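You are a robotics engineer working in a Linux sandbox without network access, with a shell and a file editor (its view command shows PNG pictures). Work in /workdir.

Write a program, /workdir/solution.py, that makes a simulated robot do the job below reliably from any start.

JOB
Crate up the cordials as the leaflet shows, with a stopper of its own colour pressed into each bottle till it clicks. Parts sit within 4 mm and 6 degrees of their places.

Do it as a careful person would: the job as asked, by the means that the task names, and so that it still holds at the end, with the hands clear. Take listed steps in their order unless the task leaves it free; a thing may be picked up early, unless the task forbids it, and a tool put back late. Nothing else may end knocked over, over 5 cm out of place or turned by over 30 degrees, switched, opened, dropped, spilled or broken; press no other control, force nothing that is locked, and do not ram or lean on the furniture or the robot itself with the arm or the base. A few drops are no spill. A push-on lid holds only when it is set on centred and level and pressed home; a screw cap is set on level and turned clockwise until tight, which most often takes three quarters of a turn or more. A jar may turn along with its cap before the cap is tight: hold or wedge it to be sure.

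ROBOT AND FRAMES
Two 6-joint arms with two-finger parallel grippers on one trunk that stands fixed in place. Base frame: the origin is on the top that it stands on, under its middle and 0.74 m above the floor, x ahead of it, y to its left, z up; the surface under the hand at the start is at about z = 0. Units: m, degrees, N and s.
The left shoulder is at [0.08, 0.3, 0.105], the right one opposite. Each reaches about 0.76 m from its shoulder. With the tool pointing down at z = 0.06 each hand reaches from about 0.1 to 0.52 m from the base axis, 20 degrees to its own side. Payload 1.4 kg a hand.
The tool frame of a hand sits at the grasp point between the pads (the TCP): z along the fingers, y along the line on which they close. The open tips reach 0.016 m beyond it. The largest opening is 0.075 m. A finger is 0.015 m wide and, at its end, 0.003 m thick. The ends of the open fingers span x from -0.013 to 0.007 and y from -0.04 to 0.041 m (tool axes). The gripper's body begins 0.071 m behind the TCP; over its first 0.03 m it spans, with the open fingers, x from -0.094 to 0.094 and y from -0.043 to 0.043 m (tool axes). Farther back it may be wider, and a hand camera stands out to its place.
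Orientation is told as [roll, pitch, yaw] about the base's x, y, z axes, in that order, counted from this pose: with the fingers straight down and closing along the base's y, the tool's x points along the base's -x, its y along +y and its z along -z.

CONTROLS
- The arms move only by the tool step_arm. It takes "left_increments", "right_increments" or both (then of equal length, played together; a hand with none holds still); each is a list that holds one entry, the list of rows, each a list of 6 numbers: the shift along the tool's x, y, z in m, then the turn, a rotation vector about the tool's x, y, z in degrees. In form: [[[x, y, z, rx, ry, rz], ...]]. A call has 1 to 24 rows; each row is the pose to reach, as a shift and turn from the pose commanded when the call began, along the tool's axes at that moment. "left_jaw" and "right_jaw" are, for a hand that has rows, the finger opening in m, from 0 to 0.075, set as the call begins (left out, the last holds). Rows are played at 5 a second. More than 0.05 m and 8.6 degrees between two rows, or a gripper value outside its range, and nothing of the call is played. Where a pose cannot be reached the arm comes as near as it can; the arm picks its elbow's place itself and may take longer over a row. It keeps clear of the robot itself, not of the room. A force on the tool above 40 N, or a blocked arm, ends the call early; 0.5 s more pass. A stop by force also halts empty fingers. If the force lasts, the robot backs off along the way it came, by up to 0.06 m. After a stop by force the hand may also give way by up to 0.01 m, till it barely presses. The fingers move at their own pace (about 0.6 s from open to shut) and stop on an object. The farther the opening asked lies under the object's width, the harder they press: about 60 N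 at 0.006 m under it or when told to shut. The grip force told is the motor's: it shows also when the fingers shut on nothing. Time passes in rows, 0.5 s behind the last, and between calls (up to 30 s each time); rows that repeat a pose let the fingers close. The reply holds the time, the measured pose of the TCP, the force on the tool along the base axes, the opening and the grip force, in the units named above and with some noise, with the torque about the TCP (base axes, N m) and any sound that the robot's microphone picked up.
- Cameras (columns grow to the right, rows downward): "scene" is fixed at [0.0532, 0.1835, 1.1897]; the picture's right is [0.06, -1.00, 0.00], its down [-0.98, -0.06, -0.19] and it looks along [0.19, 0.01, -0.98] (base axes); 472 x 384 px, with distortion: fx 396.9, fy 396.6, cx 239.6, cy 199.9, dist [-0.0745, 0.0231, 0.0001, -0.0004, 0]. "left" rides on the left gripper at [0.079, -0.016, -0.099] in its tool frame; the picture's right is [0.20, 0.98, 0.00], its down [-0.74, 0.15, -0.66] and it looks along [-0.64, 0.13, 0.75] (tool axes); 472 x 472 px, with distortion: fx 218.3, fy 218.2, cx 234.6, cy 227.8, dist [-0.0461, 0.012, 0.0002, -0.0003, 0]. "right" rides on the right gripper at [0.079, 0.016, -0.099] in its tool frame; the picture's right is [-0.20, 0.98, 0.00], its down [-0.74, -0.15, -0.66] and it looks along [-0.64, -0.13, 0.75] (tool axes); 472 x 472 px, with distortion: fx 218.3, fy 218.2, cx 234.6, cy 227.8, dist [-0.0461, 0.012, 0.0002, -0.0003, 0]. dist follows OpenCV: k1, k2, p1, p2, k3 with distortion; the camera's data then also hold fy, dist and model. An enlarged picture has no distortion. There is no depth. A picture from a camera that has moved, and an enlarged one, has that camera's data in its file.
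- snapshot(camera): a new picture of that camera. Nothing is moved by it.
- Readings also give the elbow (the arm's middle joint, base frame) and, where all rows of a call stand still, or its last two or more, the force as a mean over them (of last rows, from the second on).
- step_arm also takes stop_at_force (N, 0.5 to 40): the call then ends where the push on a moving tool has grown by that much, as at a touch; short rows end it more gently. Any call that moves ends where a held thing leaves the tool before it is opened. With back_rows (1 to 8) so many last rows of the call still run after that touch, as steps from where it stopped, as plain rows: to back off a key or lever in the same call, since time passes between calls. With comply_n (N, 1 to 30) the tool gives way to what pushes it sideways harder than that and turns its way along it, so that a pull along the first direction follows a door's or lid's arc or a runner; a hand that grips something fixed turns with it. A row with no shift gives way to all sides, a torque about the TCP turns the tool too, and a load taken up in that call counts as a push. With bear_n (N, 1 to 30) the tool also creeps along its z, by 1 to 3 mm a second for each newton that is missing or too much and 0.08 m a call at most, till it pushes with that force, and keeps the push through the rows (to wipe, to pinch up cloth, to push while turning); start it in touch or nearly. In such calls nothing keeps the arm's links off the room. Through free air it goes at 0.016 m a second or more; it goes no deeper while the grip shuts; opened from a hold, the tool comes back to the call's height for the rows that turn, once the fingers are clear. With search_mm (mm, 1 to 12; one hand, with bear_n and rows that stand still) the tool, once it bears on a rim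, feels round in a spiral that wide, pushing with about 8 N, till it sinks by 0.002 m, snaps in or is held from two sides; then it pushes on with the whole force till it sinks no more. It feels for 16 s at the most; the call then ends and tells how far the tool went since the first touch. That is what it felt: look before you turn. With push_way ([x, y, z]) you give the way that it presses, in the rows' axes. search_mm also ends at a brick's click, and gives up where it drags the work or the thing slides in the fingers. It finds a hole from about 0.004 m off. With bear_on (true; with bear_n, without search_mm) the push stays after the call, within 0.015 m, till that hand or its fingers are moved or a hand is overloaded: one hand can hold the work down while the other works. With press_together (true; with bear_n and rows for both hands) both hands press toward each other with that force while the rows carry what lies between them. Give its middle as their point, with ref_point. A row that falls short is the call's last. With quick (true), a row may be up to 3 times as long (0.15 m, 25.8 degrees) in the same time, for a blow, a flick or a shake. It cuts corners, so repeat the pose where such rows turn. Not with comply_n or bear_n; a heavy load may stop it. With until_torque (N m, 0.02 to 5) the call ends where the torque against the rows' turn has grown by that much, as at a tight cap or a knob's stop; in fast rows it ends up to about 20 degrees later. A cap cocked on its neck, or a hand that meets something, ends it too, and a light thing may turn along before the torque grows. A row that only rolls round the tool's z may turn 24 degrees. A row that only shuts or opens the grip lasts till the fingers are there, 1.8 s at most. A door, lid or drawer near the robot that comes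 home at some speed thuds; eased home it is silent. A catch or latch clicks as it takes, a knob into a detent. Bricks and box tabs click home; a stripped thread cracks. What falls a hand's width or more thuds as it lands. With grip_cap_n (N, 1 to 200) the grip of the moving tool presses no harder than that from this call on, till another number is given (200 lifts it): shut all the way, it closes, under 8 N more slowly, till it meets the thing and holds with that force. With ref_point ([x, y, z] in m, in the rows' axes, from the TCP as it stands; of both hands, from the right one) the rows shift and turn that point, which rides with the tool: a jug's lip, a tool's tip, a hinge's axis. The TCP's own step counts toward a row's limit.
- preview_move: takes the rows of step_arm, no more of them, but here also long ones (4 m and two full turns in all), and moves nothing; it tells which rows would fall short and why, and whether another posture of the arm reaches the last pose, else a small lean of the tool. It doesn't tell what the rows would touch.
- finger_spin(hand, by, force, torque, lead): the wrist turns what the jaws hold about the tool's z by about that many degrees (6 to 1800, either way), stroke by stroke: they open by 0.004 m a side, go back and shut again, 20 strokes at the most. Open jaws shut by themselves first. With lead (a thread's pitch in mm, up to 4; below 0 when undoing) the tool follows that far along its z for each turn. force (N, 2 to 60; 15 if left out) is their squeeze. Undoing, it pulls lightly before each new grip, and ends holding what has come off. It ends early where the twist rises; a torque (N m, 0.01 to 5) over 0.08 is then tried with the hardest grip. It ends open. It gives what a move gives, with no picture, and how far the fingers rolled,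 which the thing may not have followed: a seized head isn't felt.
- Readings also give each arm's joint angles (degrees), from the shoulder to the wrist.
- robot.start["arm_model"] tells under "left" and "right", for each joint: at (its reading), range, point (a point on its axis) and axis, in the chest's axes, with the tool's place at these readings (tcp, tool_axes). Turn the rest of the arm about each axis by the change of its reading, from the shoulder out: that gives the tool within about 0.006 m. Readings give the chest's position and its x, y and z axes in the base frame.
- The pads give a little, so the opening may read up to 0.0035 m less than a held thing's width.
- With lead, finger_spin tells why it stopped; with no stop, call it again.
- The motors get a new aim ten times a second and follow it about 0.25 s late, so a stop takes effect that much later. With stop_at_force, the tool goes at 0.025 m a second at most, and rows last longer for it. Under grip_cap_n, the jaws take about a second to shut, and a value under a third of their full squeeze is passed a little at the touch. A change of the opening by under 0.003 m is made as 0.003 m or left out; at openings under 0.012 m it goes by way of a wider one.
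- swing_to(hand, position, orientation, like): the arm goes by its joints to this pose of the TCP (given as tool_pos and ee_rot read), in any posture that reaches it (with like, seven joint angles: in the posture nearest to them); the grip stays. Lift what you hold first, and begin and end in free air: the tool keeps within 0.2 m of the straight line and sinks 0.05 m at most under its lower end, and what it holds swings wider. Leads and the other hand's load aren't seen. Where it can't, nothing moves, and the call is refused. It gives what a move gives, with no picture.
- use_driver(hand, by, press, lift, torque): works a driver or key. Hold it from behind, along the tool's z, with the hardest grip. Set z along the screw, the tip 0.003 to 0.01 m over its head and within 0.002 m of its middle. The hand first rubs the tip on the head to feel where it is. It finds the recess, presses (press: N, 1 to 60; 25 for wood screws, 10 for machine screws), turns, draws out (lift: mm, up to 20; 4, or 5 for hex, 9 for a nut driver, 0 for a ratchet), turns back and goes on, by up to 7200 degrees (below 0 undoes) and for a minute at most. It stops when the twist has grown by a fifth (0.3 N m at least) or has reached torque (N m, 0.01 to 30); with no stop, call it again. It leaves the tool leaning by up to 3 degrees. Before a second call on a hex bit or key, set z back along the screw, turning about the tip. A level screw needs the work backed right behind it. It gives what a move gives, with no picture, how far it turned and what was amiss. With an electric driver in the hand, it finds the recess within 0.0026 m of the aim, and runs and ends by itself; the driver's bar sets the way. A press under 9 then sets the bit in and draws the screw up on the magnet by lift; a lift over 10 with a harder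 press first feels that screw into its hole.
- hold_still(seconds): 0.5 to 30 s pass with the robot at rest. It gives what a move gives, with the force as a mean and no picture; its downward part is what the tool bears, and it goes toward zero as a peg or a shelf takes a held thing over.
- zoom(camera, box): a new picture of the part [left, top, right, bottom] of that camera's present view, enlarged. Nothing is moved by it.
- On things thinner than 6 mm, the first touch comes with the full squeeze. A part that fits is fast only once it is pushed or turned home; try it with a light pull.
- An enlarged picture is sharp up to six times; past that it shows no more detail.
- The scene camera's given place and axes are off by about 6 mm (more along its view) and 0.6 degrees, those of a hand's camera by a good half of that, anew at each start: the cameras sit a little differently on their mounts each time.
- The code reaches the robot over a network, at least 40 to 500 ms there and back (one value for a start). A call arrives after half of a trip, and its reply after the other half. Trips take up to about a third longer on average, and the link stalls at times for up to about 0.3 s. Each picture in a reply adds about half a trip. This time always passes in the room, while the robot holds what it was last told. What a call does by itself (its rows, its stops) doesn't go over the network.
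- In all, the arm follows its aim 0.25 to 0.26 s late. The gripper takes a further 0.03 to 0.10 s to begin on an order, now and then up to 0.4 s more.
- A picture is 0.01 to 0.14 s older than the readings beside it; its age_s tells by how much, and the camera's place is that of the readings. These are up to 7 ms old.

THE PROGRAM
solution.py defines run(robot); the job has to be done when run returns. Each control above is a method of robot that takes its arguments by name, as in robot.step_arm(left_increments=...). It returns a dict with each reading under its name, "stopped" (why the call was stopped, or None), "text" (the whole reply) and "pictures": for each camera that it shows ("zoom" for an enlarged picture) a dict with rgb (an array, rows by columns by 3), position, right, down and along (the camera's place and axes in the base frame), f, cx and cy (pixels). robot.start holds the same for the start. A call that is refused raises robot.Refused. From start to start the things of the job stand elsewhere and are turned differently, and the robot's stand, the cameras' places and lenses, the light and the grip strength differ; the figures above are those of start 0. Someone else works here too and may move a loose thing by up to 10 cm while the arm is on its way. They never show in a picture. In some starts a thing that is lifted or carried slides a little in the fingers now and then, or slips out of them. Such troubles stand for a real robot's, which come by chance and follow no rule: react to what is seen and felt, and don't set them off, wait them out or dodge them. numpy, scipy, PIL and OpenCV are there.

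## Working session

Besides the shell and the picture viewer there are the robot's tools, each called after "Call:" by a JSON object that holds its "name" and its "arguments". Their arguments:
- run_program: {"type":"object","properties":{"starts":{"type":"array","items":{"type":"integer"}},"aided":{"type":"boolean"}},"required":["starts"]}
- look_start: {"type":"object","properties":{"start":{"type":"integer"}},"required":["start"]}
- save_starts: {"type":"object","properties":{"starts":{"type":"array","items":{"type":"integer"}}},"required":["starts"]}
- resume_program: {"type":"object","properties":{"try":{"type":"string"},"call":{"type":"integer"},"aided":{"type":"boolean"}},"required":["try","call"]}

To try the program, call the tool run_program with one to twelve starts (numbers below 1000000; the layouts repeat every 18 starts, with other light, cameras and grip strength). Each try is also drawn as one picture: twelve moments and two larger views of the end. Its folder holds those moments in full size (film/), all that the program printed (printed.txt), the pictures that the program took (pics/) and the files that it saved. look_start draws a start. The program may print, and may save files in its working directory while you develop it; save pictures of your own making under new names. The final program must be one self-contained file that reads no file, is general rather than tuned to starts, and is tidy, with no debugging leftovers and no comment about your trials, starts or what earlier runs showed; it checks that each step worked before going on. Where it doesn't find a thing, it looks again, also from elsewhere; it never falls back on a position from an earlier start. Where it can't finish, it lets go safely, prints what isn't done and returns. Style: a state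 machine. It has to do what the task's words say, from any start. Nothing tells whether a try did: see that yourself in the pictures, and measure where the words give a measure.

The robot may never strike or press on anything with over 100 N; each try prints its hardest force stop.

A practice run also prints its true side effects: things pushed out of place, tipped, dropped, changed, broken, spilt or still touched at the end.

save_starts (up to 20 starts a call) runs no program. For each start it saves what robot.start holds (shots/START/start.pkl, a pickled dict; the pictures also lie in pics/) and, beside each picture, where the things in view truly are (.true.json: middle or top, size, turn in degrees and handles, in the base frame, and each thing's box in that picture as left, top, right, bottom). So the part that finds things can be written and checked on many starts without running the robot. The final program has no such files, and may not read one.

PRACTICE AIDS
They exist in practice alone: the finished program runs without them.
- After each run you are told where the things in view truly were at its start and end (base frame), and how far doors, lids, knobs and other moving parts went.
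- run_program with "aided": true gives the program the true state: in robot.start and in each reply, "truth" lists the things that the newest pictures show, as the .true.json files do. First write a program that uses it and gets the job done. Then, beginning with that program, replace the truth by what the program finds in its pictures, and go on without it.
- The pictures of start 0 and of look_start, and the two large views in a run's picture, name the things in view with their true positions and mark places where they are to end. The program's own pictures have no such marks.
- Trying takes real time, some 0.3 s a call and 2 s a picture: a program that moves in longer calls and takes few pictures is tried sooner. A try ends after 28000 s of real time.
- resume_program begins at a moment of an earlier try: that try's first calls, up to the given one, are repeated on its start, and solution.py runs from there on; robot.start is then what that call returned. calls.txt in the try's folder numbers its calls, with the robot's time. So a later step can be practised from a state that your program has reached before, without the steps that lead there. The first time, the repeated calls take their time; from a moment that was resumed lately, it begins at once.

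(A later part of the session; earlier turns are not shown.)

```bash
cd /workdir; cat src/job.py
```

```text
from plan import *

# ---------------------------------------------------------------- the job


class Place(Spot):
    """Where a part belongs, and the part once it is there."""

    def __init__(self, kind, flavour, local, bearer, entries):
        super().__init__(local, bearer, entries)
        self.kind, self.flavour, self.thing, self.reseats = kind, flavour, None, 0
        self.name = f"{flavour} {kind}" if flavour else kind

    def seats(self, thing):
        """Whether a thing is seen to sit in this place."""
        T, leeway = inv(self.pose) @ thing.pose, 1 + 0.3 * self.reseats
        shift = apply(T, UP * thing.shape.height / 2) - UP * thing.shape.height / 2
        return norm(shift[:2]) < 0.004 * leeway and shift[2] < 0.003 * leeway and tilt_of(T) < 5 * DEG


class Job:
    """The state machine: each state does one step, checks it, and returns the next state."""
    MOST_TROUBLES, MOST_LEGS = 9, 80
    MOST_PUSH = {"long divider": 9, "short divider": 9, "bottle": 5, "stopper": 5}
    SNAP_PUSH = 36

    def __init__(self, robot):
        self.rig = Rig(robot)
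        self.survey, self.pilot = Survey(self.rig), Pilot(self.rig)
        self.lookout = Lookout(self.rig, self.pilot, self.survey)
        self.crate, self.crate_home = self.survey.crate, None
        self.stages, self.leg, self.legs, self.troubles = [], None, 0, 0

    def run(self):
        state = self.prepare
        while state:
            try:
                state = state()
            except Trouble as trouble:
                print(f"Trouble: {trouble}.")
                self.troubles += 1
                state = self.recover if self.troubles < self.MOST_TROUBLES else self.give_up

    # -- getting to know the table

    def prepare(self):
        for arm in self.rig.arms.values():
            self.pilot.rise(arm)
        return self.search

    def search(self):
        crate_sought = not self.crate.found
        self.lookout.hunt()
        if crate_sought and self.crate.found:
            self.crate_home = self.crate.pose
            self.stages = self.stages or self.lay_out()
        missing = [thing.name for thing in self.survey.missing() if thing.kind != "stopper"]
        if missing:
            raise Trouble("not found: " + ", ".join(missing))
        if self.leg and self.leg.arm.load:
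            Planner(self.rig, self.leg.thing).redirect(self.leg, [self.leg.target])
            self.post_other_arm(self.leg.arm.joints)
            return self.carry
        return self.choose

    def lay_out(self):
        """The places in the leaflet's order. The row that is farther from the nearer arm is the back row."""
        crate = self.crate
        foot = min((arm.foot.value[:3, 3] for arm in self.rig.arms.values()), key=lambda p: norm(p - crate.middle))
        far_x, far_y = np.where(apply(inv(crate.pose), foot)[:2] > 0, -1, 1)
        wall, slot = Crate.height - Crate.floor, Divider.height - Divider.slot_end
        stages = [[Place("long divider", None, pose(UP * Crate.floor), crate, (wall,))],
                  [Place("short divider", None, flat_pose(side * Crate.row, 0, np.pi / 2, Crate.floor), crate,
                         (Divider.height, wall, slot)) for side in (far_x, -far_x)]]
        for row in (far_y, -far_y):
            stages.append([Place("bottle", ("apple", "rhubarb", "plum")[k * row],
                                 pose((k * Crate.pitch, row * Crate.row, Crate.floor)), crate, (Divider.height, wall))
                           for k in (far_x, 0, -far_x)])
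        return stages + [[Place("stopper", cell.flavour, pose(UP * 0.1505), None, (Stopper.plug,))
                          for cell in stages[2] + stages[3]]]

    def places(self):
        return [place for stage in self.stages for place in stage]

    # -- choosing the next move

    def candidates(self, place):
        """The parts that may go into a place: one that is there already, else all of its kind that are left."""
        used = [other.thing for other in self.places()]
        things = [thing for thing in self.rig.known() if thing.name == place.name and thing not in used]
        return [thing for thing in things if norm((thing.pose - place.pose)[:3, 3]) < 0.025] or things

    def best_legs(self, place):
        """Legs for this place and for the next one of its kind, with the parts shared out in the cheapest way."""
        places = [place] + [other for other in self.places() if other.name == place.name and other is not place and not other.thing]
        planners = [Planner(self.rig, thing) for thing in self.candidates(place)]
        legs = [[planner.first_leg(goal) for goal in places[:len(planners)]] for planner in planners]
        choices = [[row[0]] + other[1:] for row, other in zip(legs, legs[::-1])]
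        return min(choices, key=lambda choice: (choice[0] is None, sum(leg.price if leg else 30 for leg in choice)), default=[None])

    def crate_leg(self):
        """A short pull on the crate that brings the dividers' places within easy reach, where they are not."""
        crate, now = self.crate, self.crate.pose
        places = {place.name: place for place in self.stages[0] + self.stages[1] if not place.thing}.values()

        def price(T):
            crate.place.value = T
            legs = [leg for place in places for leg in self.best_legs(place)]
            crate.place.value = now
            return sum(max(leg.price - 3, 0) if leg else 30 for leg in legs)

        least, best, planner = price(now) - 2.5, None, Planner(self.rig, crate)
        shifts = np.r_[np.zeros((1, 3)), circle(0.037, 0, np.radians([180, 135, -135, 90, -90, 0]))]
        for T in [pose(shift) @ self.crate_home @ turn(2, yaw * DEG) for yaw in (0, 12, -12, 23, -23) for shift in shifts]:
            way = [now @ twist(untwist(inv(now) @ T) * share) for share in (0.35, 0.7, 1)]
            if least > 0 and min(map(planner.room, way)) > min(0.012, planner.room(now) - 0.002):
                cost = price(T)
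                leg = planner.first_leg(Spot(T)) if cost < least else None
                if leg and cost + max(leg.price - 4, 0) < least:
                    least, best = cost + max(leg.price - 4, 0) - 0.3, leg
        return best

    def choose(self):
        for cell, mouth in zip(self.stages[2] + self.stages[3], self.stages[4]):
            mouth.bearer = cell.thing
        wanting = next(filter(None, ([place for place in stage if not place.thing] for stage in self.stages)), None)
        self.leg, self.legs = None, self.legs + 1
        if not wanting:
            return self.inspect
        if self.legs > self.MOST_LEGS:
            return self.give_up
        if "divider" in wanting[0].kind:
            self.leg = self.crate_leg()
        for place in wanting:
            self.leg = self.leg or self.best_legs(place)[0]
        if not self.leg:
            for thing in self.candidates(wanting[0]):
                if thing.bearer is None:
                    self.survey.lose(thing)
            raise Trouble(f"no way to bring a {wanting[0].name} to its place")
        return self.approach

    # -- taking a thing

    def taking_pose(self, height=0.0):
        return lifted(self.leg.thing.pose @ self.leg.taking @ self.leg.hold.tool, height)

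    def setting_pose(self, height=0.0):
        leg = self.leg
        tool = inv(leg.thing.place.value) if leg.arm.load else leg.hold.tool
        return lifted(leg.target.pose @ leg.setting @ tool, height)

    def target_points(self):
        target, reach = self.leg.target, 0.02 if self.leg.thing.kind == "stopper" else 0.04
        return apply(target.pose, corners((-reach, reach), (-reach, reach), target.rise + np.array([-reach, reach]) / 2))

    def post_other_arm(self, *postures):
        """Has the other arm watch the target, clear of these postures and of the way on from the last of them."""
        leg, arm = self.leg, self.leg.arm
        goal = arm.posture_for(self.setting_pose(leg.target.rise))
        busy = np.r_[postures, np.linspace(postures[-1], goal, 5)]
        self.lookout.stand_by(self.rig.other(arm), busy, self.target_points(), sample_points(leg.thing))

    def approach(self):
        leg, arm = self.leg, self.leg.arm
        hover = arm.posture_for(self.taking_pose(HOVER))
        over = self.pilot.overhead(arm, hover)
        self.post_other_arm(arm.joints, over, hover)
        self.pilot.fly(arm, over, leg.hold.opening)
        if not self.lookout.all_in_place(("scene", arm.hand)):
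            return self.search
        if self.has_moved():
            return self.choose
        self.pilot.go(arm, hover)
        return self.reach

    def has_moved(self):
        """Whether the thing is no longer as the leg was planned for."""
        change = untwist(inv(self.leg.planned) @ self.leg.thing.pose)
        return norm(change[:3]) > 0.012 or norm(change[3:]) > 12 * DEG

    def reach(self):
        """From just above the thing, makes sure of it and puts the fingers round it."""
        arm, thing = self.leg.arm, self.leg.thing
        if sum(self.lookout.look([thing], (arm.hand, "scene"), thorough=True)[thing]) <= 0:
            self.survey.lose(thing.root)
            raise Trouble(f"the {thing.name} is not where it was")
        if self.has_moved():
            return self.choose
        arm.settle(self.taking_pose(HOVER), tolerance=0.002)
        arm.glide(self.taking_pose(), 0.008)
        if sum(self.lookout.look([thing], (arm.hand,))[thing]) < 0 or norm(arm.miss(self.taking_pose(), UP * 0)) > 0.008:
            raise Trouble(f"the {thing.name} is not between the fingers")
        arm.settle(self.taking_pose(), tolerance=0.001)
        return self.grasp

    def grasp(self):
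        arm, thing, hold = self.leg.arm, self.leg.thing, self.leg.hold
        pads = pose(apply(inv(hold.tool), hold.point))
        off = untwist(inv(arm.pose @ pads) @ self.taking_pose() @ pads) * [1, 0, 1, 0, 1, 0]
        arm.grip(0.0)
        if abs(arm.jaw - hold.width + 0.001) > min(0.005, 0.45 * hold.width):
            raise Trouble(f"the fingers did not close on the {thing.name}")
        thing.put(arm.pose @ pads @ twist(off) @ inv(pads) @ inv(hold.tool),
                  spread([0.0015, 0.0003, 0.0015], np.radians([0.7, 2, 0.7])), arm, arm.pose @ pads)
        arm.load, arm.held_width, self.rig.heard = thing, arm.jaw, ""
        return self.draw if thing is self.crate else self.lift

    def draw(self):
        """Draws the crate over the table."""
        arm, rim = self.leg.arm, apply(self.crate.place.value, corners((-0.09, 0.09), (0,), (Crate.height,)))
        for _ in range(3):
            arm.glide(self.setting_pose(), 0.006)
            self.lookout.look([self.crate], (arm.hand, "scene"))
            if norm(arm.miss(self.setting_pose(), rim)).max() < 0.004:
                break
        self.leg.target = Spot(flat_pose(*self.crate.pose[:2, 3], yaw_of(self.crate.pose)))
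        return self.release

    def lift(self):
        """Lifts the held thing clear of the spot that it is at, and checks how it is held."""
        leg, arm, thing = self.leg, self.leg.arm, self.leg.thing
        spot = min((leg.source, leg.target), key=lambda spot: norm((spot.pose - thing.pose)[:2, 3]))
        lack = (spot.pose - thing.pose)[2, 3] + spot.rise + 0.006
        arm.glide(lifted(arm.pose, np.clip(lack, 0.002, 0.1)), 0.008, push=0, learn=0)
        if sum(self.lookout.look([thing], (arm.hand, "scene"))[thing]) < 0:
            raise Trouble(f"the {thing.name} is not seen in the fingers")
        return self.carry if self.lookout.all_in_place(("scene",)) and self.crate.found else self.search

    # -- setting a thing down

    def carry(self):
        leg, arm = self.leg, self.leg.arm
        planner, shape = Planner(self.rig, leg.thing), leg.thing.shape
        if leg.failures < 3:
            planner.redirect(leg, [leg.target])
        else:
            planner.redirect(leg, [leg.source] + planner.free_spots(24, shape.rests[:2]))
        postures = self.pilot.space(arm).solve(self.setting_pose(leg.target.rise + np.array([0.012, 0.006, 0])))
        self.pilot.go(arm, postures[np.isnan(postures[:, 0]).argmin()])
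        return self.align

    def key_points(self):
        """The points of the held thing that have to be in line, in the tool's frame."""
        half = getattr(self.leg.thing.shape, "half", 0.0)
        return apply(self.leg.thing.place.value, [(-half, 0, 0), (half, 0, 0)])

    def height(self):
        """How far the held thing is above its target."""
        return self.leg.arm.miss(self.setting_pose(), self.key_points())[:, 2].mean()

    def align(self):
        """Measures the held thing against its target, and corrects till it is right above it."""
        leg, arm, bearer = self.leg, self.leg.arm, self.leg.target.bearer
        if not self.lookout.all_in_place(("scene",) if bearer else ("scene", arm.hand)):
            return self.search
        for _ in range(4):
            X = np.r_[sample_points(leg.thing), self.target_points()]
            verdicts = self.lookout.look([leg.thing] + [bearer] * bool(bearer), (arm.hand, OTHER[arm.hand], "scene"), X)
            if bearer and sum(verdicts[bearer]) + sum(verdicts[bearer.root]) < 0:
                self.survey.lose(bearer.root)
                return self.search
            miss = arm.miss(self.setting_pose(leg.target.rise), self.key_points())
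            if norm(miss[:, :2]).max() > 0.025:
                raise Trouble(f"the {leg.thing.name} is far off its target")
            arm.settle(self.setting_pose(leg.target.rise), self.key_points())
            if norm(miss).max() < 0.003:
                break
        return self.lower

    def lower(self):
        """Lowers the held thing step by step. Where it is held up, it is pushed a little and wriggled."""
        leg, arm = self.leg, self.leg.arm
        plugging = leg.thing.kind == "stopper" and leg.target.bearer is not None
        wanted, stuck = self.height(), 0
        while stuck < 9 and self.height() > -0.008:
            height = self.height()
            stuck = stuck + 1 if height - wanted > 0.005 else 0
            if stuck and height < 0.007:
                arm.glide(self.setting_pose(height - 0.002), learn=0, push=5)
                return self.press if plugging else self.release
            if stuck:
                wanted, wriggle = height - 0.007, circle(0.003 * (stuck > 1), 0, np.array([2.4 * stuck]))[0]
                push = min(0.12 * stuck ** 2, self.MOST_PUSH[leg.thing.kind])
                arm.glide(pose(wriggle) @ self.setting_pose(wanted), 0.006, learn=0, push=push)
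            else:
                wanted = min(wanted, height + 0.002)
                entry = max(entry for entry in (*leg.target.entries, 0.0, -1.0) if entry - 0.004 < wanted)
                wanted = max(wanted - 0.024, min(entry + 0.003, wanted - 0.005)) if entry >= 0 else wanted - 0.005
                arm.glide(self.setting_pose(wanted), 0.006, learn=0.5 * (wanted > leg.target.entries[0]), push=0)
        raise Trouble(f"the {leg.thing.name} does not go into its place")

    def press(self):
        """Presses a stopper harder and harder till it snaps in."""
        arm, T = self.leg.arm, self.setting_pose(self.height())
        try:
            for push in np.arange(8, self.SNAP_PUSH + 1, 2.0):
                if not self.rig.heard:
                    arm.glide(T, learn=0, push=push)
        except Trouble:
            if arm.lost_load:
                raise
        return self.release

    def release(self):
        leg, arm, thing = self.leg, self.leg.arm, self.leg.thing
        arm.let_go(leg.hold.opening)
        thing.bearer = leg.target.bearer
        self.survey.suppose(thing, leg.target.pose @ leg.setting, 0.6)
        arm.glide(lifted(arm.pose, HOVER), 0.01, learn=0)
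        return self.verify

    def verify(self):
        arm, thing, target = self.leg.arm, self.leg.thing, self.leg.target
        if sum(self.lookout.look([thing], (arm.hand, OTHER[arm.hand], "scene"), thorough=True)[thing]) < 0:
            self.survey.lose(thing)
            raise Trouble(f"the {thing.name} is not seen where it was set down")
        if isinstance(target, Place):
            if thing.kind == "stopper" and not self.rig.heard:
                raise Trouble(f"the {thing.name} did not click")
            if thing.kind != "stopper" and not target.seats(thing):
                target.reseats += 1
                raise Trouble(f"the {thing.name} does not sit right")
            target.thing, self.troubles = thing, 0
        return self.choose

    # -- when a step has failed

    def recover(self):
        """Goes on with what is still held, else frees the hand."""
        leg = self.leg
        if leg is None:
            return self.search
        arm, leg.failures = leg.arm, leg.failures + 1
        if arm.load and not arm.lost_load and arm.load is not self.crate:
            return self.lift
        dropped = arm.load
        if dropped:
            self.survey.lose(dropped)
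        arm.let_go(max(leg.hold.opening, arm.jaw))
        self.pilot.climb(arm)
        if dropped:
            return self.trace
        return self.search if self.survey.missing() else self.choose

    def trace(self):
        """Looks whether what has slipped out came down on the leg's target or source."""
        leg, thing = self.leg, self.leg.thing
        for spot, turned in ((leg.target, leg.setting), (leg.source, leg.taking)):
            if spot.bearer:
                thing.bearer = spot.bearer
                self.survey.suppose(thing, spot.pose @ turned, 1)
                if sum(self.lookout.look([thing], CAMERAS)[thing]) > 0:
                    return self.choose
                thing.bearer, thing.found = None, False
        return self.search

    # -- the end

    def withdraw(self):
        for arm in self.rig.arms.values():
            self.pilot.fly(arm, HOME + np.eye(6)[0] * SIDE[arm.hand] * 15 * DEG)

    def inspect(self):
        self.withdraw()
        verdicts = self.lookout.look([place.thing for place in self.places()], CAMERAS)
        for place in self.places():
            if sum(verdicts[place.thing]) < 0:
                place.thing = None
        return self.report

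    def give_up(self):
        """Sets down what is held right where it is, and takes the hands away."""
        try:
            for arm in self.rig.arms.values():
                wanted = arm.pose
                while arm.load and not arm.lost_load and (arm.pose - wanted)[2, 3] < 0.007:
                    wanted = lifted(wanted, -0.005)
                    arm.glide(wanted, learn=0, push=0)
                if arm.load:
                    self.survey.lose(arm.load)
                    arm.let_go(self.leg.hold.opening)
                    self.pilot.rise(arm)
            self.withdraw()
        except Trouble as trouble:
            print(f"Trouble: {trouble}.")
        return self.report

    def report(self):
        undone = [place.name for place in self.places() if not place.thing] if self.stages else ["everything"]
        print("Not done: " + ", ".join(undone) + "." if undone else "The crate is packed and all bottles are stoppered.")


def run(robot):
    Job(robot).run()
```

```bash
cd /workdir; cat src/survey.py src/look.py
```

```text
from rig import *

# ---------------------------------------------------------------- finding things in a view

TABLE = np.array([[0.0, 0.8], [-0.72, 0.72]])
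TABLE_POINTS = corners(np.arange(0.06, 0.77, 0.03), np.arange(-0.66, 0.67, 0.03), [0.0])


def stitched(tiles):
    """One view from enlarged parts of the same camera's picture."""
    focal = tiles[0].focal[0]
    low = np.min([-tile.centre * focal / tile.focal for tile in tiles], 0)
    high = np.max([(tile.size - 1 - tile.centre) * focal / tile.focal for tile in tiles], 0)
    width, height = (high - low).astype(int)
    rgb = np.zeros((height, width, 3), np.uint8)
    for tile in tiles:
        scale = focal / tile.focal[0]
        shift = np.c_[scale * np.eye(2), -tile.centre * scale - low]
        cv2.warpAffine(tile.rgb, shift, (width, height), rgb, cv2.INTER_LINEAR, cv2.BORDER_TRANSPARENT)
    return View({"rgb": rgb, "f": focal, "cx": -low[0], "cy": -low[1]}, tiles[0].camera)


class Cover:
    """The pixels of a view that show neither the robot nor a thing that was struck out."""

    def __init__(self, view, balls):
        self.view, self.back = view, inv(view.camera()[0])
        self.open = view.rgb.any(2).astype(np.uint8)
        Y = apply(self.back, balls[:, :3])
        for uv, y, radius in zip(view.project(Y), Y, balls[:, 3]):
            if y[2] > max(radius, 0.4 * norm(y)):
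                size = view.focal[0] * (radius + 0.004) * norm(y) / y[2] ** 2
                cv2.circle(self.open, (int(uv[0]), int(uv[1])), int(size), 0, -1)

    def strike(self, thing, grown=0.004):
        for solid in thing.shape.solids:
            Y = apply(self.back @ thing.pose, solid.corners + grown * unit(solid.corners - solid.corners.mean(0)))
            Y = Y[Y[:, 2] > 0.02]
            if len(Y) > 2:
                uv = np.clip(self.view.project(Y), -5000, 5000).astype(np.int32)
                cv2.fillConvexPoly(self.open, cv2.convexHull(uv), 0)

    def at(self, image, uv):
        u, v = np.moveaxis(np.clip(uv + 0.5, 0, self.view.size - 1).astype(int), -1, 0)
        return image[v, u]

    def sample(self, image, uv):
        """Values of an image at the pixels uv; zero where these are covered or outside."""
        return self.at(image, uv) * self.at(self.open, uv) * self.view.shows(uv)


class Paints(Cover):
    """Finds bottles and stoppers by their colours, which are told against that of the table's wood."""

    def __init__(self, view, rig):
        super().__init__(view, rig.balls())
        log = cv2.GaussianBlur(np.log(view.rgb.astype(np.float32) + 10), (0, 0), 0.8)
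        Y = apply(self.back, TABLE_POINTS)
        uv = view.project(Y[Y[:, 2] > 0.05])
        uv = uv[self.sample(self.open, uv) > 0].astype(int)
        wood = rig.woods[view.camera] = np.r_[rig.woods.get(view.camera, np.zeros((0, 3))), log[uv[:, 1], uv[:, 0]]][:6000]
        red, green, blue = np.moveaxis(log - np.float32(np.median(wood if len(wood) else log[0], 0)), -1, 0)
        yellow = (green - blue) - 1.3 * (red - green)
        reddish, dark = np.minimum(-yellow - 0.42, red - green), -0.25 - red - 0.7 * (green - blue + 0.4)
        white = np.minimum(np.minimum(blue - red - 0.22, red + 0.7), 0.35 - np.abs(yellow))
        maps = {"apple": yellow - 0.3, "plum": np.minimum(reddish, dark), "rhubarb": np.minimum(reddish, 0.12 - dark)}
        self.maps = {paint: np.clip(np.maximum(values, np.minimum(white, 0)) / 0.1, -1, 1) for paint, values in maps.items()}
        self.maps["white"] = np.clip(white / 0.1, -1, 1)

    def judge(self, thing, poses):
        """For each pose: the area of the thing's paint that the view bears out, and the area that should show."""
        patches, M = thing.shape.patches, self.back @ poses
        Y = apply(M, patches[:, :3])
        normals = patches[:, 3:6] @ np.swapaxes(M[:, :3, :3], 1, 2)
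        areas = np.maximum(-(normals * unit(Y)).sum(-1), 0) * (Y[..., 2] > 0.03) + 1e-12
        uv, colour, whole = self.view.project(Y), self.maps[thing.flavour], areas.sum(1)
        values = np.where(patches[:, 6] > 0, self.sample(self.maps["white"], uv), self.sample(colour, uv))
        middle = np.einsum("np,npi->ni", areas, uv) / whole[:, None]
        scatter = np.einsum("np,npi,npj->nij", areas / whole[:, None], uv - middle[:, None], uv - middle[:, None])
        ring = circle(3.2, 0, np.arange(12) * np.pi / 6)[:, :2]
        halo = middle[:, None] + ring @ np.swapaxes(np.linalg.cholesky(scatter + 0.1 * np.eye(2)), 1, 2)
        spill = np.maximum(2 * self.sample(colour, halo), self.sample(self.maps["white"], halo) / 2).clip(0).mean(1)
        return (areas * values).sum(1) - spill * whole, whole

    def agreement(self, thing, things, balls):
        """The share of a thing's paint that is in sight, and how far that part matches, from -1 to 1."""
        patches, eye = thing.shape.patches, inv(self.back)[:3, 3]
        X = apply(thing.pose, patches[:, :3])
        areas = np.maximum((patches[:, 3:6] @ thing.pose[:3, :3].T * unit(eye - X)).sum(1), 0)
        uv = self.view.project(apply(self.back, X))
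        others = [other for other in things if other is not thing]
        seen = areas * ~hidden(eye, X, others, balls) * self.view.shows(uv) * (apply(self.back, X)[:, 2] > 0.03)
        values = np.where(patches[:, 6] > 0, *(self.at(self.maps[paint], uv) for paint in ("white", thing.flavour)))
        return seen.sum() / areas.sum(), seen @ values / (seen.sum() + 1e-12)

    def search(self, thing, rest, rng):
        """The best pose for a thing that rests in this way, with the two areas for it."""
        v, u = np.nonzero((self.maps[thing.flavour] > 0.5) & (self.open > 0))
        count, lying = 900, rest[2, 2] ** 2 < 0.99
        if len(u) < 12:
            return None
        pick, eye = rng.integers(len(u), size=count), inv(self.back)[:3, 3]
        rays, yaws = self.view.rays(np.c_[u[pick], v[pick]]), rng.uniform(-np.pi, np.pi, count) * lying
        points = apply(rest, rng.choice(thing.shape.patches[thing.shape.patches[:, 6] == 0, :3], count))
        points = (turn(2, yaws)[:, :3, :3] @ points[..., None])[..., 0]
        places = eye + rays * ((points[:, 2] - eye[2]) / np.minimum(rays[:, 2], -1e-3))[:, None] - points
        tries = np.c_[places[:, :2], yaws]
        for size in thing.shape.radius * np.array([0.3, 0.15, 0.08, 0.04, 0]):
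            tries = tries[((tries[:, :2] > TABLE[:, 0]) & (tries[:, :2] < TABLE[:, 1])).all(1)]
            if not len(tries):
                return None
            shown, whole = self.judge(thing, flat_pose(*tries.T) @ rest)
            order = np.argsort(-shown)[:25]
            best, areas = tries[order], (shown[order[0]], whole[order[0]])
            noise = rng.normal(size=(200, 3)) * size * [1, 1, 2 * lying / thing.shape.radius]
            tries = np.r_[best, best[(len(best) * rng.random(200) ** 2).astype(int)] + noise]
        return (flat_pose(*best[0]) @ rest, *areas)


class Marks:
    """Finds a wooden thing or the leaflet by its level edges, on a map of the table for each height."""
    CELL, BINS, BORDER = 0.003, 24, 0.24

    def __init__(self, paints):
        self.paints, self.view, self.levels, self.channels = paints, paints.view, {}, {}
        self.axes = [np.arange(low - self.BORDER + 1.75 * self.CELL, high + self.BORDER + 0.01, 4 * self.CELL)
                     for low, high in TABLE]

    def pixels(self, z):
        """Where each place of a map of half cells lies in the view, and whether it can be seen."""
        Y = apply(self.paints.back, np.stack(np.broadcast_arrays(self.axes[0][:, None], self.axes[1], z), -1))
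        uv = np.where(Y[..., 2:] > 0.05, self.view.project(Y), -1e4).astype(np.float32)
        uv = cv2.resize(uv, None, fx=8, fy=8)
        return uv, cv2.erode(cv2.remap(self.paints.open, uv, None, cv2.INTER_NEAREST), np.ones((5, 5)))

    def level(self, z, change):
        if (z, change) not in self.levels:
            uv, seen = self.pixels(z)
            image = cv2.remap(self.view.log @ np.float32(change), uv, None, cv2.INTER_LINEAR)
            image = cv2.GaussianBlur(image, (0, 0), 0.7) - cv2.GaussianBlur(image, (0, 0), 3)
            self.levels[z, change] = (*np.gradient(image), seen)
        return self.levels[z, change]

    def paper(self, z):
        if z not in self.channels:
            uv, seen = self.pixels(z)
            white = cv2.blur(cv2.remap(self.paints.maps["white"], uv, None, cv2.INTER_NEAREST), (13, 13))
            self.channels[z] = np.where(seen, np.clip(white + 0.7, 0, 1), np.float32(0.3))[::2, ::2].copy()
        return self.channels[z]

    def channel(self, z, change, way):
        """How well each place shows an edge that faces this way."""
        if not any(change):
            return np.maximum(*(self.channel(z, tuple(LIGHTER), (way + k) % self.BINS) for k in (0, self.BINS // 2)))
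        if (z, change, way) not in self.channels:
            (gx, gy, seen), angle = self.level(z, change), 2 * np.pi * way / self.BINS
            c, s = np.float32([np.cos(angle), np.sin(angle)])
            slope = np.maximum(gx * c + gy * s - 1.5 * np.abs(gy * c - gx * s), 0)
            merit = np.where(seen, cv2.dilate(slope / (slope + 0.03), np.ones((3, 3))), np.float32(0.2))
            self.channels[z, change, way] = merit[::2, ::2].copy()
        return self.channels[z, change, way]

    def search(self, marks, count=4):
        """The best few poses for a set of edge samples."""
        found, pad = [], round(self.BORDER / self.CELL)
        rows, columns = ((TABLE[:, 1] - TABLE[:, 0]) / self.CELL).astype(int) - 1
        step = 0.006 / norm(marks[:, :2]).max()
        for yaw in np.arange(-np.pi, np.pi, step):
            T, total = turn(2, yaw), np.zeros((rows, columns), np.float32)
            cells = np.round(apply(T, marks[:, :3])[:, :2] / self.CELL).astype(int) + pad
            across = apply(T, np.where(marks[:, 9:].any(1)[:, None], marks[:, 6:9], np.cross(UP, marks[:, 3:6])))
            ways = np.round(np.arctan2(across[:, 1], across[:, 0]) * self.BINS / 2 / np.pi).astype(int) % self.BINS
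            for (i, j), way, mark in zip(cells, ways, marks):
                z = round(mark[2], 3)
                merit = self.channel(z, tuple(mark[9:]), way) if mark[3:6].any() else self.paper(z)
                total += merit[i:i + rows, j:j + columns]
            cell = np.unravel_index(total.argmax(), total.shape)
            found.append((total[cell] / len(marks), flat_pose(*(TABLE[:, 0] + self.CELL * np.array(cell)), yaw)))
        best = []
        for merit, T in sorted(found, key=lambda entry: -entry[0]):
            if all(np.abs(T - other).max() > 0.2 or norm((T - other)[:3, 3]) > 0.02 for _, other in best):
                best.append((merit, T))
        return best[:count]


class Survey:
    """The things of the job, and the search for those whose places are not known."""

    def __init__(self, rig):
        self.rig, belief = rig, rig.belief
        self.leaflet, self.crate, self.rack, self.block = self.furniture = [
            Thing(belief, shape.__name__.lower(), shape()) for shape in (Leaflet, Crate, Rack, Block)]
        self.dividers = [Thing(belief, "long divider", Divider(0.171, (-Crate.row, Crate.row), True))]
        self.dividers += [Thing(belief, "short divider", Divider(0.112, (0,), False)) for _ in range(2)]
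        for divider, y in zip(self.dividers, (Rack.pitch, 0, -Rack.pitch)):
            divider.put(pose((0, y, Rack.floor)), spread([0.002, 0.0005, 0.0002], np.radians([1, 0.1, 0.3])), self.rack)
        self.bottles = [Thing(belief, "bottle", Bottle(flavour), flavour) for flavour in HUES for _ in range(2)]
        self.stoppers = [Thing(belief, "stopper", Stopper(flavour), flavour) for flavour in HUES for _ in range(2)]
        rig.things = self.furniture + self.dividers + self.bottles + self.stoppers
        self.chances = np.exp(-norm(TABLE_POINTS - [0.35, 0, 0]) ** 4 / 0.6 ** 4)
        self.unproven, self.refuted = set(), []

    def loose(self):
        """The things that the job still needs and that stand on the table by themselves."""
        racked = any(divider.bearer is self.rack for divider in self.dividers)
        things = [self.crate] + [self.rack] * racked + self.bottles + self.stoppers
        return [thing for thing in things if thing.bearer is None]

    def missing(self):
        return [thing for thing in self.loose() if not thing.found]

    def lose(self, thing):
        """Gives up the belief in a thing's pose. It is likeliest to be found near where it was."""
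        self.chances += np.exp(-norm(TABLE_POINTS - thing.middle * [1, 1, 0]) ** 2 / 0.15 ** 2) + 0.05
        self.refuted += [(thing.name, thing.middle)] * (thing in self.unproven)
        self.unproven.discard(thing)
        thing.put(thing.pose, 0)
        thing.found = False

    def family(self, thing):
        return [other for other in self.rig.things if other.found and other.rides_on(thing)]

    def whole_scene(self):
        """The scene camera's view of the table, put together from enlarged parts."""
        lens = self.rig.lenses["scene"]
        middles = [lens.size * (u, v) for u in (0.2, 0.5, 0.8) for v in (0.2, 0.5, 0.8)]
        uv = lens.pixels(TABLE_POINTS)
        return stitched([self.rig.picture("scene", middle, 0.2 * lens.size[0]) for middle in middles
                         if (np.abs(uv - middle) < 0.17 * lens.size).all(1).any()])

    @staticmethod
    def suppose(thing, T, scale):
        thing.put(T, spread([0, 0, 0.0001], np.radians([0.05, 0.05, 0])), thing.bearer)
        thing.loosen(scale)

    def trial(self, thing, T, scale, views):
        """Fits a guess to some views and takes it back. Returns the trust in each sample, and the fitted pose."""
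        saved, found = self.rig.belief.save(), thing.found
        self.suppose(thing, T, scale)
        trust = [outline.trust for view in views for outline in self.rig.fit(view, self.family(thing)).values()]
        T, thing.found = thing.pose, found
        self.rig.belief.restore(saved)
        return np.concatenate(trust + [[0]]), T

    @staticmethod
    def likenesses(thing):
        """Other poses in which a bottle or stopper on the table would look much the same from afar."""
        shape, T = thing.shape, thing.pose
        if thing.bearer or thing.kind != "stopper" and T[2, 2] > 0.9:
            return []
        if thing.kind == "bottle":
            return [pose(apply(T, UP * 0.0695)) @ turn(2, np.pi) @ pose(-apply(T, UP * 0.0695)) @ T]
        head = UP * 0.022
        poses = [turn(2, yaw) @ rest for rest in shape.rests for yaw in np.arange(12 if abs(rest[2, 2]) < 0.9 else 1) * np.pi / 6]
        return [pose((apply(T, head) - apply(M, head)) * [1, 1, 0]) @ M for M in poses]

    def accept(self, thing, T, view):
        """Takes a guess, which tells nothing about the camera that it was made with."""
        covariance = self.rig.belief.covariance.copy()
        self.suppose(thing, T, 0.4)
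        self.rig.fit(view, self.family(thing))
< truncated lines 262-335 >
...corners = np.concatenate([solid.corners for solid in thing.shape.solids])
    return apply(thing.pose, corners[::max(len(corners) // 12, 1)])


class Pilot:
    """Takes the arms from place to place through free air."""

    def __init__(self, rig):
        self.rig = rig

    def space(self, arm, floor=0.0, robot_balls=None):
        things = [thing for thing in self.rig.known() if not (arm.load and thing.rides_on(arm.load))]
        robot_balls = np.r_[POLE_BALLS, self.rig.other(arm).balls()] if robot_balls is None else robot_balls
        return Space(arm, things, robot_balls, self.rig.FAR_X, floor)

    def ascent(self, arm, q, height):
        """Postures from q straight up, the tool leaning out as far as it must, till the hand is above a height."""
        space, T, path, extra = self.space(arm), forward(arm.foot.value, q), [q], 0.0
        while (arm_balls(link_frames(space.foot, path[-1]), arm.on_tool())[BASE_COUNT:] @ [0, 0, 1, -1]).min() < height:
            T, leans = lifted(T, 0.02), extra + np.arange(0, 14) * DEG
            Q = space.solve(pose(T[:3, 3]) @ turn(2, q[0]) @ turn(1, -leans) @ turn(2, -q[0]) @ pose(R=T[:3, :3]))
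            if np.isnan(Q).all():
                break
            k = np.isnan(Q[:, 0]).argmin()
            extra = leans[k]
            path.append(Q[k])

    def rise(self, arm):
        """Lifts a hand clear of all that may stand on the table, before any of it is known."""
        path = self.ascent(arm, arm.joints, ABOVE_ALL)
        if len(path) > 1:
            arm.follow(path, 0.02)

    def overhead(self, arm, q):
        """A posture over q that is clear of the bottles, as far as there is room."""
        path = self.ascent(arm, q, ABOVE_BOTTLES)
        room = self.space(arm).clearance(path, arm.on_tool())
        return path[np.flatnonzero(room >= min(room[0], 0.02))[-1]]

    def route(self, arm, q, jaw=None, floor=0.0):
        upright = arm.load.place.value[:3, :3] @ arm.load.pose[2, :3] if arm.load and self.keeps_level(arm, q) else None
        for margin in (0.025, 0.014):
            router = Router(self.space(arm, floor), arm.on_tool(jaw or 0.0), self.rig.rng, upright, margin)
            path = router.route(arm.joints, q, 60 if margin > 0.02 else 300)
            if path is not None:
                return path
        return None

    @staticmethod
    def keeps_level(arm, q):
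        """Whether what the arm holds is to stay as it is against the vertical."""
        return forward(arm.foot.value, q)[2, :3] @ arm.pose[2, :3] > np.cos(12 * DEG)

    def go(self, arm, q, jaw=None):
        path, other = self.route(arm, q, jaw), self.rig.other(arm)
        if path is None and other.load is None:
            aside = self.route(other, HOME + np.eye(6)[0] * SIDE[other.hand] * 50 * DEG)
            if aside is not None:
                other.follow(aside)
                path = self.route(arm, q, jaw)
        if path is None:
            raise Trouble(f"the {arm.hand} arm finds no free way")
        arm.follow(path, 0.025 if arm.load else 0.04, jaw)

    def climb(self, arm):
        """Takes an empty hand straight up over the bottles, as far as there is room."""
        path = self.ascent(arm, arm.joints, ABOVE_BOTTLES)
        room = self.space(arm).clearance(path, arm.on_tool())
        path = path[:(room < min(room[0], 0.008) - 0.001).argmax() or None]
        if len(path) > 1:
            arm.follow(path, 0.04)

    def fly(self, arm, q, jaw=None):
        self.climb(arm)
        self.go(arm, q, jaw)


class Lookout:
    """Puts the cameras where they see what matters, and holds the belief against their pictures."""

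    def __init__(self, rig, pilot, survey):
        self.rig, self.pilot, self.survey = rig, pilot, survey
        self.fixes = dict.fromkeys(HANDS, 0)

    def high_postures(self, arm, floor, robot_balls=None, count=1500):
        """Free postures at random."""
        Q = self.rig.rng.uniform(np.radians([-115, -60, -55, -100, -50, -80]), np.radians([115, 70, 45, -8, 50, 80]), (count, 6))
        Q[:, 0] = Q[:, 0] * 0.85 - 15 * DEG * SIDE[arm.hand]
        Q[:, 3] = np.clip(self.rig.rng.uniform(-75, 25, count) * DEG - Q[:, 1] - Q[:, 2], -120 * DEG, -8 * DEG)
        space = self.pilot.space(arm, floor, robot_balls)
        return Q[(space.slack(Q) > 0) & (space.clearance(Q, hand_balls(arm.hand, 0.075)) >= space.NEAR)]

    def shade(self, arm, Q, X):
        """For each posture: which points the arm would hide from the scene camera."""
        balls = arm_balls(link_frames(arm.foot.value, Q), PALM_BALLS[::3] + [0, 0, 0, 0.025])
        return np.array([behind_balls(self.rig.scene.value[:3, 3], X, b) for b in balls])

    def sight(self, arm, Q, X, balls):
        """For each posture: how near its camera would see each point, as one over the distance."""
        lens, own = self.rig.lenses[arm.hand], moved_balls(inv(arm.mount.value), finger_balls(0.075)[::2] * [1, 1, 1, 1.5])
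        cameras, seen = forward(arm.foot.value, Q) @ arm.mount.value, []
        for C, Y in zip(cameras, apply(inv(cameras), X)):
            ok = (Y[:, 2] > 0.12) & lens.shows(lens.project(Y), 25)
            if ok.any():
                ok[ok] = ~behind_balls(np.zeros(3), Y[ok], own) & ~behind_balls(C[:3, 3], X[ok], balls)
            seen.append(ok / np.maximum(norm(Y), 0.25))
        return np.array(seen)

    def uncover(self, arm):
        """Moves an arm to where it hides the least from the scene camera."""
        grid = np.meshgrid(range(-120, 121, 15), (-45, -30, -15, 0), (-40, -20, 0, 20))
        swivel, shoulder, elbow = (angles.ravel() * DEG for angles in grid)
        Q = np.c_[swivel, shoulder, elbow, np.clip(-60 * DEG - shoulder - elbow, -2, -0.15), np.zeros((len(swivel), 2))]
        Q = Q[self.pilot.space(arm, ABOVE_ALL - 0.02).clearance(Q, arm.on_tool()) > 0.025]
        if len(Q):
            hides = self.shade(arm, Q, TABLE_POINTS) @ self.survey.chances / self.survey.chances.sum()
            routes = (self.pilot.route(arm, q, floor=self.floor) for q in Q[np.argsort(hides + 0.01 * travel(Q - arm.joints))[:4]])
            path = next((path for path in routes if path is not None), None)
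            if path is not None:
                arm.follow(path, 0.04)

    @property
    def floor(self):
        """The height over which no thing can be in the way that has not been found."""
        return (ABOVE_BOTTLES if self.survey.leaflet.found else ABOVE_ALL - 0.02) - 0.02

    def tour(self, arm, count):
        """Looks at the table from postures that are unlike each other, which also tells the errors of the arm."""
        rig, survey = self.rig, self.survey
        Q = self.high_postures(arm, self.floor + 0.02, count=4000)
        apart, balls = np.full(len(Q), 1.0), rig.other(arm).balls()
        for _ in range(count if len(Q) else 0):
            things = [thing for thing in rig.known() if thing.kind not in ("leaflet", "rack")]
            X, weights = [thing.middle for thing in things], [1 + 4 * (thing in survey.unproven) for thing in things]
            if survey.missing():
                X += list(TABLE_POINTS[rig.rng.choice(len(TABLE_POINTS), 30, p=survey.chances / survey.chances.sum())])
                weights += [0.5 if self.fixes[arm.hand] < 3 else 2] * 30
            worth = self.sight(arm, Q, np.array(X), balls) @ weights
            k = np.argmax(np.sqrt(worth / (worth.max() + 1e-9)) * apart - 0.05 * travel(Q - arm.joints))
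            apart = np.minimum(apart, norm((Q - Q[k]) * [0.8, 0.8, 0.8, 0.8, 1, 0.7]))
            path = self.pilot.route(arm, Q[k], floor=self.floor)
            if path is not None:
                arm.follow(path, 0.04)
                paints = self.watch(rig.picture(arm.hand), arm.hand)
                if paints and survey.missing():
                    survey.search(paints)

    def hunt(self):
        """Looks for all that is missing, with the scene camera and with those of the free hands."""
        survey, arms = self.survey, [arm for arm in self.rig.arms.values() if not arm.load]
        sought = set(survey.missing())
        for attempt in range(4):
            if attempt == 2:
                survey.refuted.clear()
            for step in (self.pilot.climb, self.uncover):
                for arm in arms:
                    step(arm)
            survey.search(self.watch(survey.whole_scene(), "scene"))
            for arm in arms:
                if self.fixes[arm.hand] < 5 or survey.missing() or survey.unproven and attempt:
                    self.tour(arm, 3 if self.fixes[arm.hand] >= 5 else 7)
            for thing in survey.loose():
                if thing.found and thing in sought and survey.likenesses(thing):
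                    self.check(thing)
            sought = set(survey.missing())
            if not sought and min(self.fixes.values()) >= 5:
                return

    def stand_by(self, arm, busy, X, also):
        """Posts an arm clear of the other one's busy postures, with its camera on the points X."""
        other = self.rig.other(arm)
        balls = arm_balls(link_frames(other.foot.value, busy), PALM_BALLS[::3] + [0, 0, 0, 0.025])
        keep_off = np.r_[POLE_BALLS, balls.reshape(-1, 4) + [0, 0, 0, 0.02]]
        Q = self.high_postures(arm, ABOVE_BOTTLES - 0.02, keep_off, 2500)
        if self.pilot.space(arm, ABOVE_BOTTLES - 0.04, keep_off).clearance(arm.joints[None], arm.on_tool())[0] > 0.015:
            Q = np.r_[[arm.joints], Q]
        if not len(Q):
            raise Trouble(f"the {arm.hand} arm finds no room")
        rays = unit(X.mean(0) - (forward(arm.foot.value, Q) @ arm.mount.value)[:, :3, 3])
        across = norm(np.cross(rays, unit(X.mean(0) - self.rig.scene.value[:3, 3])))
        worth = np.sqrt(self.sight(arm, Q, X, balls[-1]).mean(1) / 3) * (0.4 + 0.6 * across) * (rays[:, 2] < -0.2)
        Q, worth = Q[worth >= np.sort(worth)[-80:][0]], worth[worth >= np.sort(worth)[-80:][0]]
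        worth -= self.shade(arm, Q, X).mean(1) + 0.3 * self.shade(arm, Q, also).mean(1)
        q = Q[np.argmax(worth + 0.15 * (travel(Q - arm.joints) < 0.001))]
        if travel(q - arm.joints) > 0.001:
            self.pilot.fly(arm, q, 0.075)

    def verdict(self, thing, outlines, paints):
        """Whether a view bears a thing's pose out (1), gainsays it (-1) or can't tell (0)."""
        def judged(value, low, high):
            return int(value > high) - int(value < low)

        parts, votes = [thing] if thing.flavour else self.survey.family(thing), 0
        for part in parts:
            if part.flavour:
                seen, match = paints.agreement(part, self.rig.known(), self.rig.balls())
                if seen > 0.25:
                    votes += judged(match, -0.2, 0.2)
                elif part is thing and part in outlines and len(outlines[part].edge) > 40:
                    votes += judged(outlines[part].support, 0.17, 0.33)
        wood = np.concatenate([outlines[part].trust for part in parts if part in outlines and not part.flavour] + [[]])
        return int(np.sign(votes + (2 * judged(wood.mean(), 0.3, 0.45) if len(wood) > 15 else 0)))

    def watch(self, view, camera):
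        """Holds the loose things against a wide view. Returns its paints, unless the camera could not be placed."""
        rig, survey, saved = self.rig, self.survey, self.rig.belief.save()
        outlines, paints = rig.fit(view), Paints(view, rig)
        verdicts = {thing: self.verdict(thing, outlines, paints) for thing in survey.loose() if thing.found}
        if camera in HANDS:
            if sum(verdicts.values()) < 2 and self.fixes[camera] < 3:
                rig.belief.restore(saved)
                return None
            self.fixes[camera] += 1
            survey.unproven -= {thing for thing, verdict in verdicts.items() if verdict > 0}
        for thing, verdict in verdicts.items():
            if verdict < 0:
                self.check(thing)
        return paints

    def check(self, thing):
        """Takes a closer look at a loose thing, and loses it where that does not bear it out."""
        verdicts = self.look([thing], [name for name in CAMERAS if self.fixes.get(name, 1)], thorough=True)[thing]
        if min(verdicts, default=0) < 0 and sum(verdicts) <= 0:
            self.survey.lose(thing)

    def all_in_place(self, cameras):
        """Whether the loose things still are where they were."""
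        missing = len(self.survey.missing())
        for name in cameras:
            self.watch(self.rig.picture(name), name)
        return len(self.survey.missing()) == missing

    def close_views(self, things, cameras, X):
        rig, views = self.rig, []
        for name in cameras:
            lens = rig.lenses[name]
            ahead = X[apply(inv(lens.camera()[0]), X)[:, 2] > 0.03]
            shown = [len(Outline(lens, part, rig.known(), rig.balls()).edge) for thing in things for part in self.survey.family(thing)]
            if len(ahead) and max(shown) >= 6:
                views.append(rig.picture_of(name, (ahead[:, None] + corners(*[(-0.014, 0.014)] * 3)).reshape(-1, 3)))
        return views

    def better_pose(self, thing, views, fits, thorough):
        """A pose, beyond the doubt that there was, which the views bear out clearly better; or None."""
        def merit(trust):
            return (trust - 0.25).sum()

        trust = np.concatenate([o.trust for outlines in fits for t, o in outlines.items() if t.rides_on(thing)] + [[0]])
        guesses = [(T, 0.3) for T in self.survey.likenesses(thing)] if thorough else []
        guesses += [(thing.pose, 1)] if trust.mean() < 0.6 else []
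        trials = [self.survey.trial(thing, T, scale, views) for T, scale in guesses]
        best, T = max(trials, key=lambda trial: merit(trial[0]), default=(trust, None))
        return T if merit(best) > max(1.2 * merit(trust), 0) + 3 else None

    def look(self, things, cameras, X=None, thorough=False):
        """Fits the belief to enlarged pictures of some things. Returns the verdicts on each and on what bears it."""
        rig, X = self.rig, np.concatenate([sample_points(thing) for thing in things]) if X is None else X
        views = self.close_views(things, cameras, X)
        things = list(dict.fromkeys([thing.root for thing in things] + things))
        for thing in things:
            thing.loosen(0.15)
        saved, fits = rig.belief.save(), [rig.fit(view) for view in views]
        for thing in things:
            T = self.better_pose(thing, views, fits, thorough)
            if T is not None:
                T = inv(thing.bearer.pose) @ T if thing.bearer else T
                rig.belief.restore(saved)
                self.survey.suppose(thing, thing.bearer.pose @ T if thing.bearer else T, 0.5)
                saved, fits = rig.belief.save(), [rig.fit(view) for view in views]
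        paints = [Paints(view, rig) for view in views]
        return {thing: [self.verdict(thing, *shown) for shown in zip(fits, paints)] for thing in things}
```

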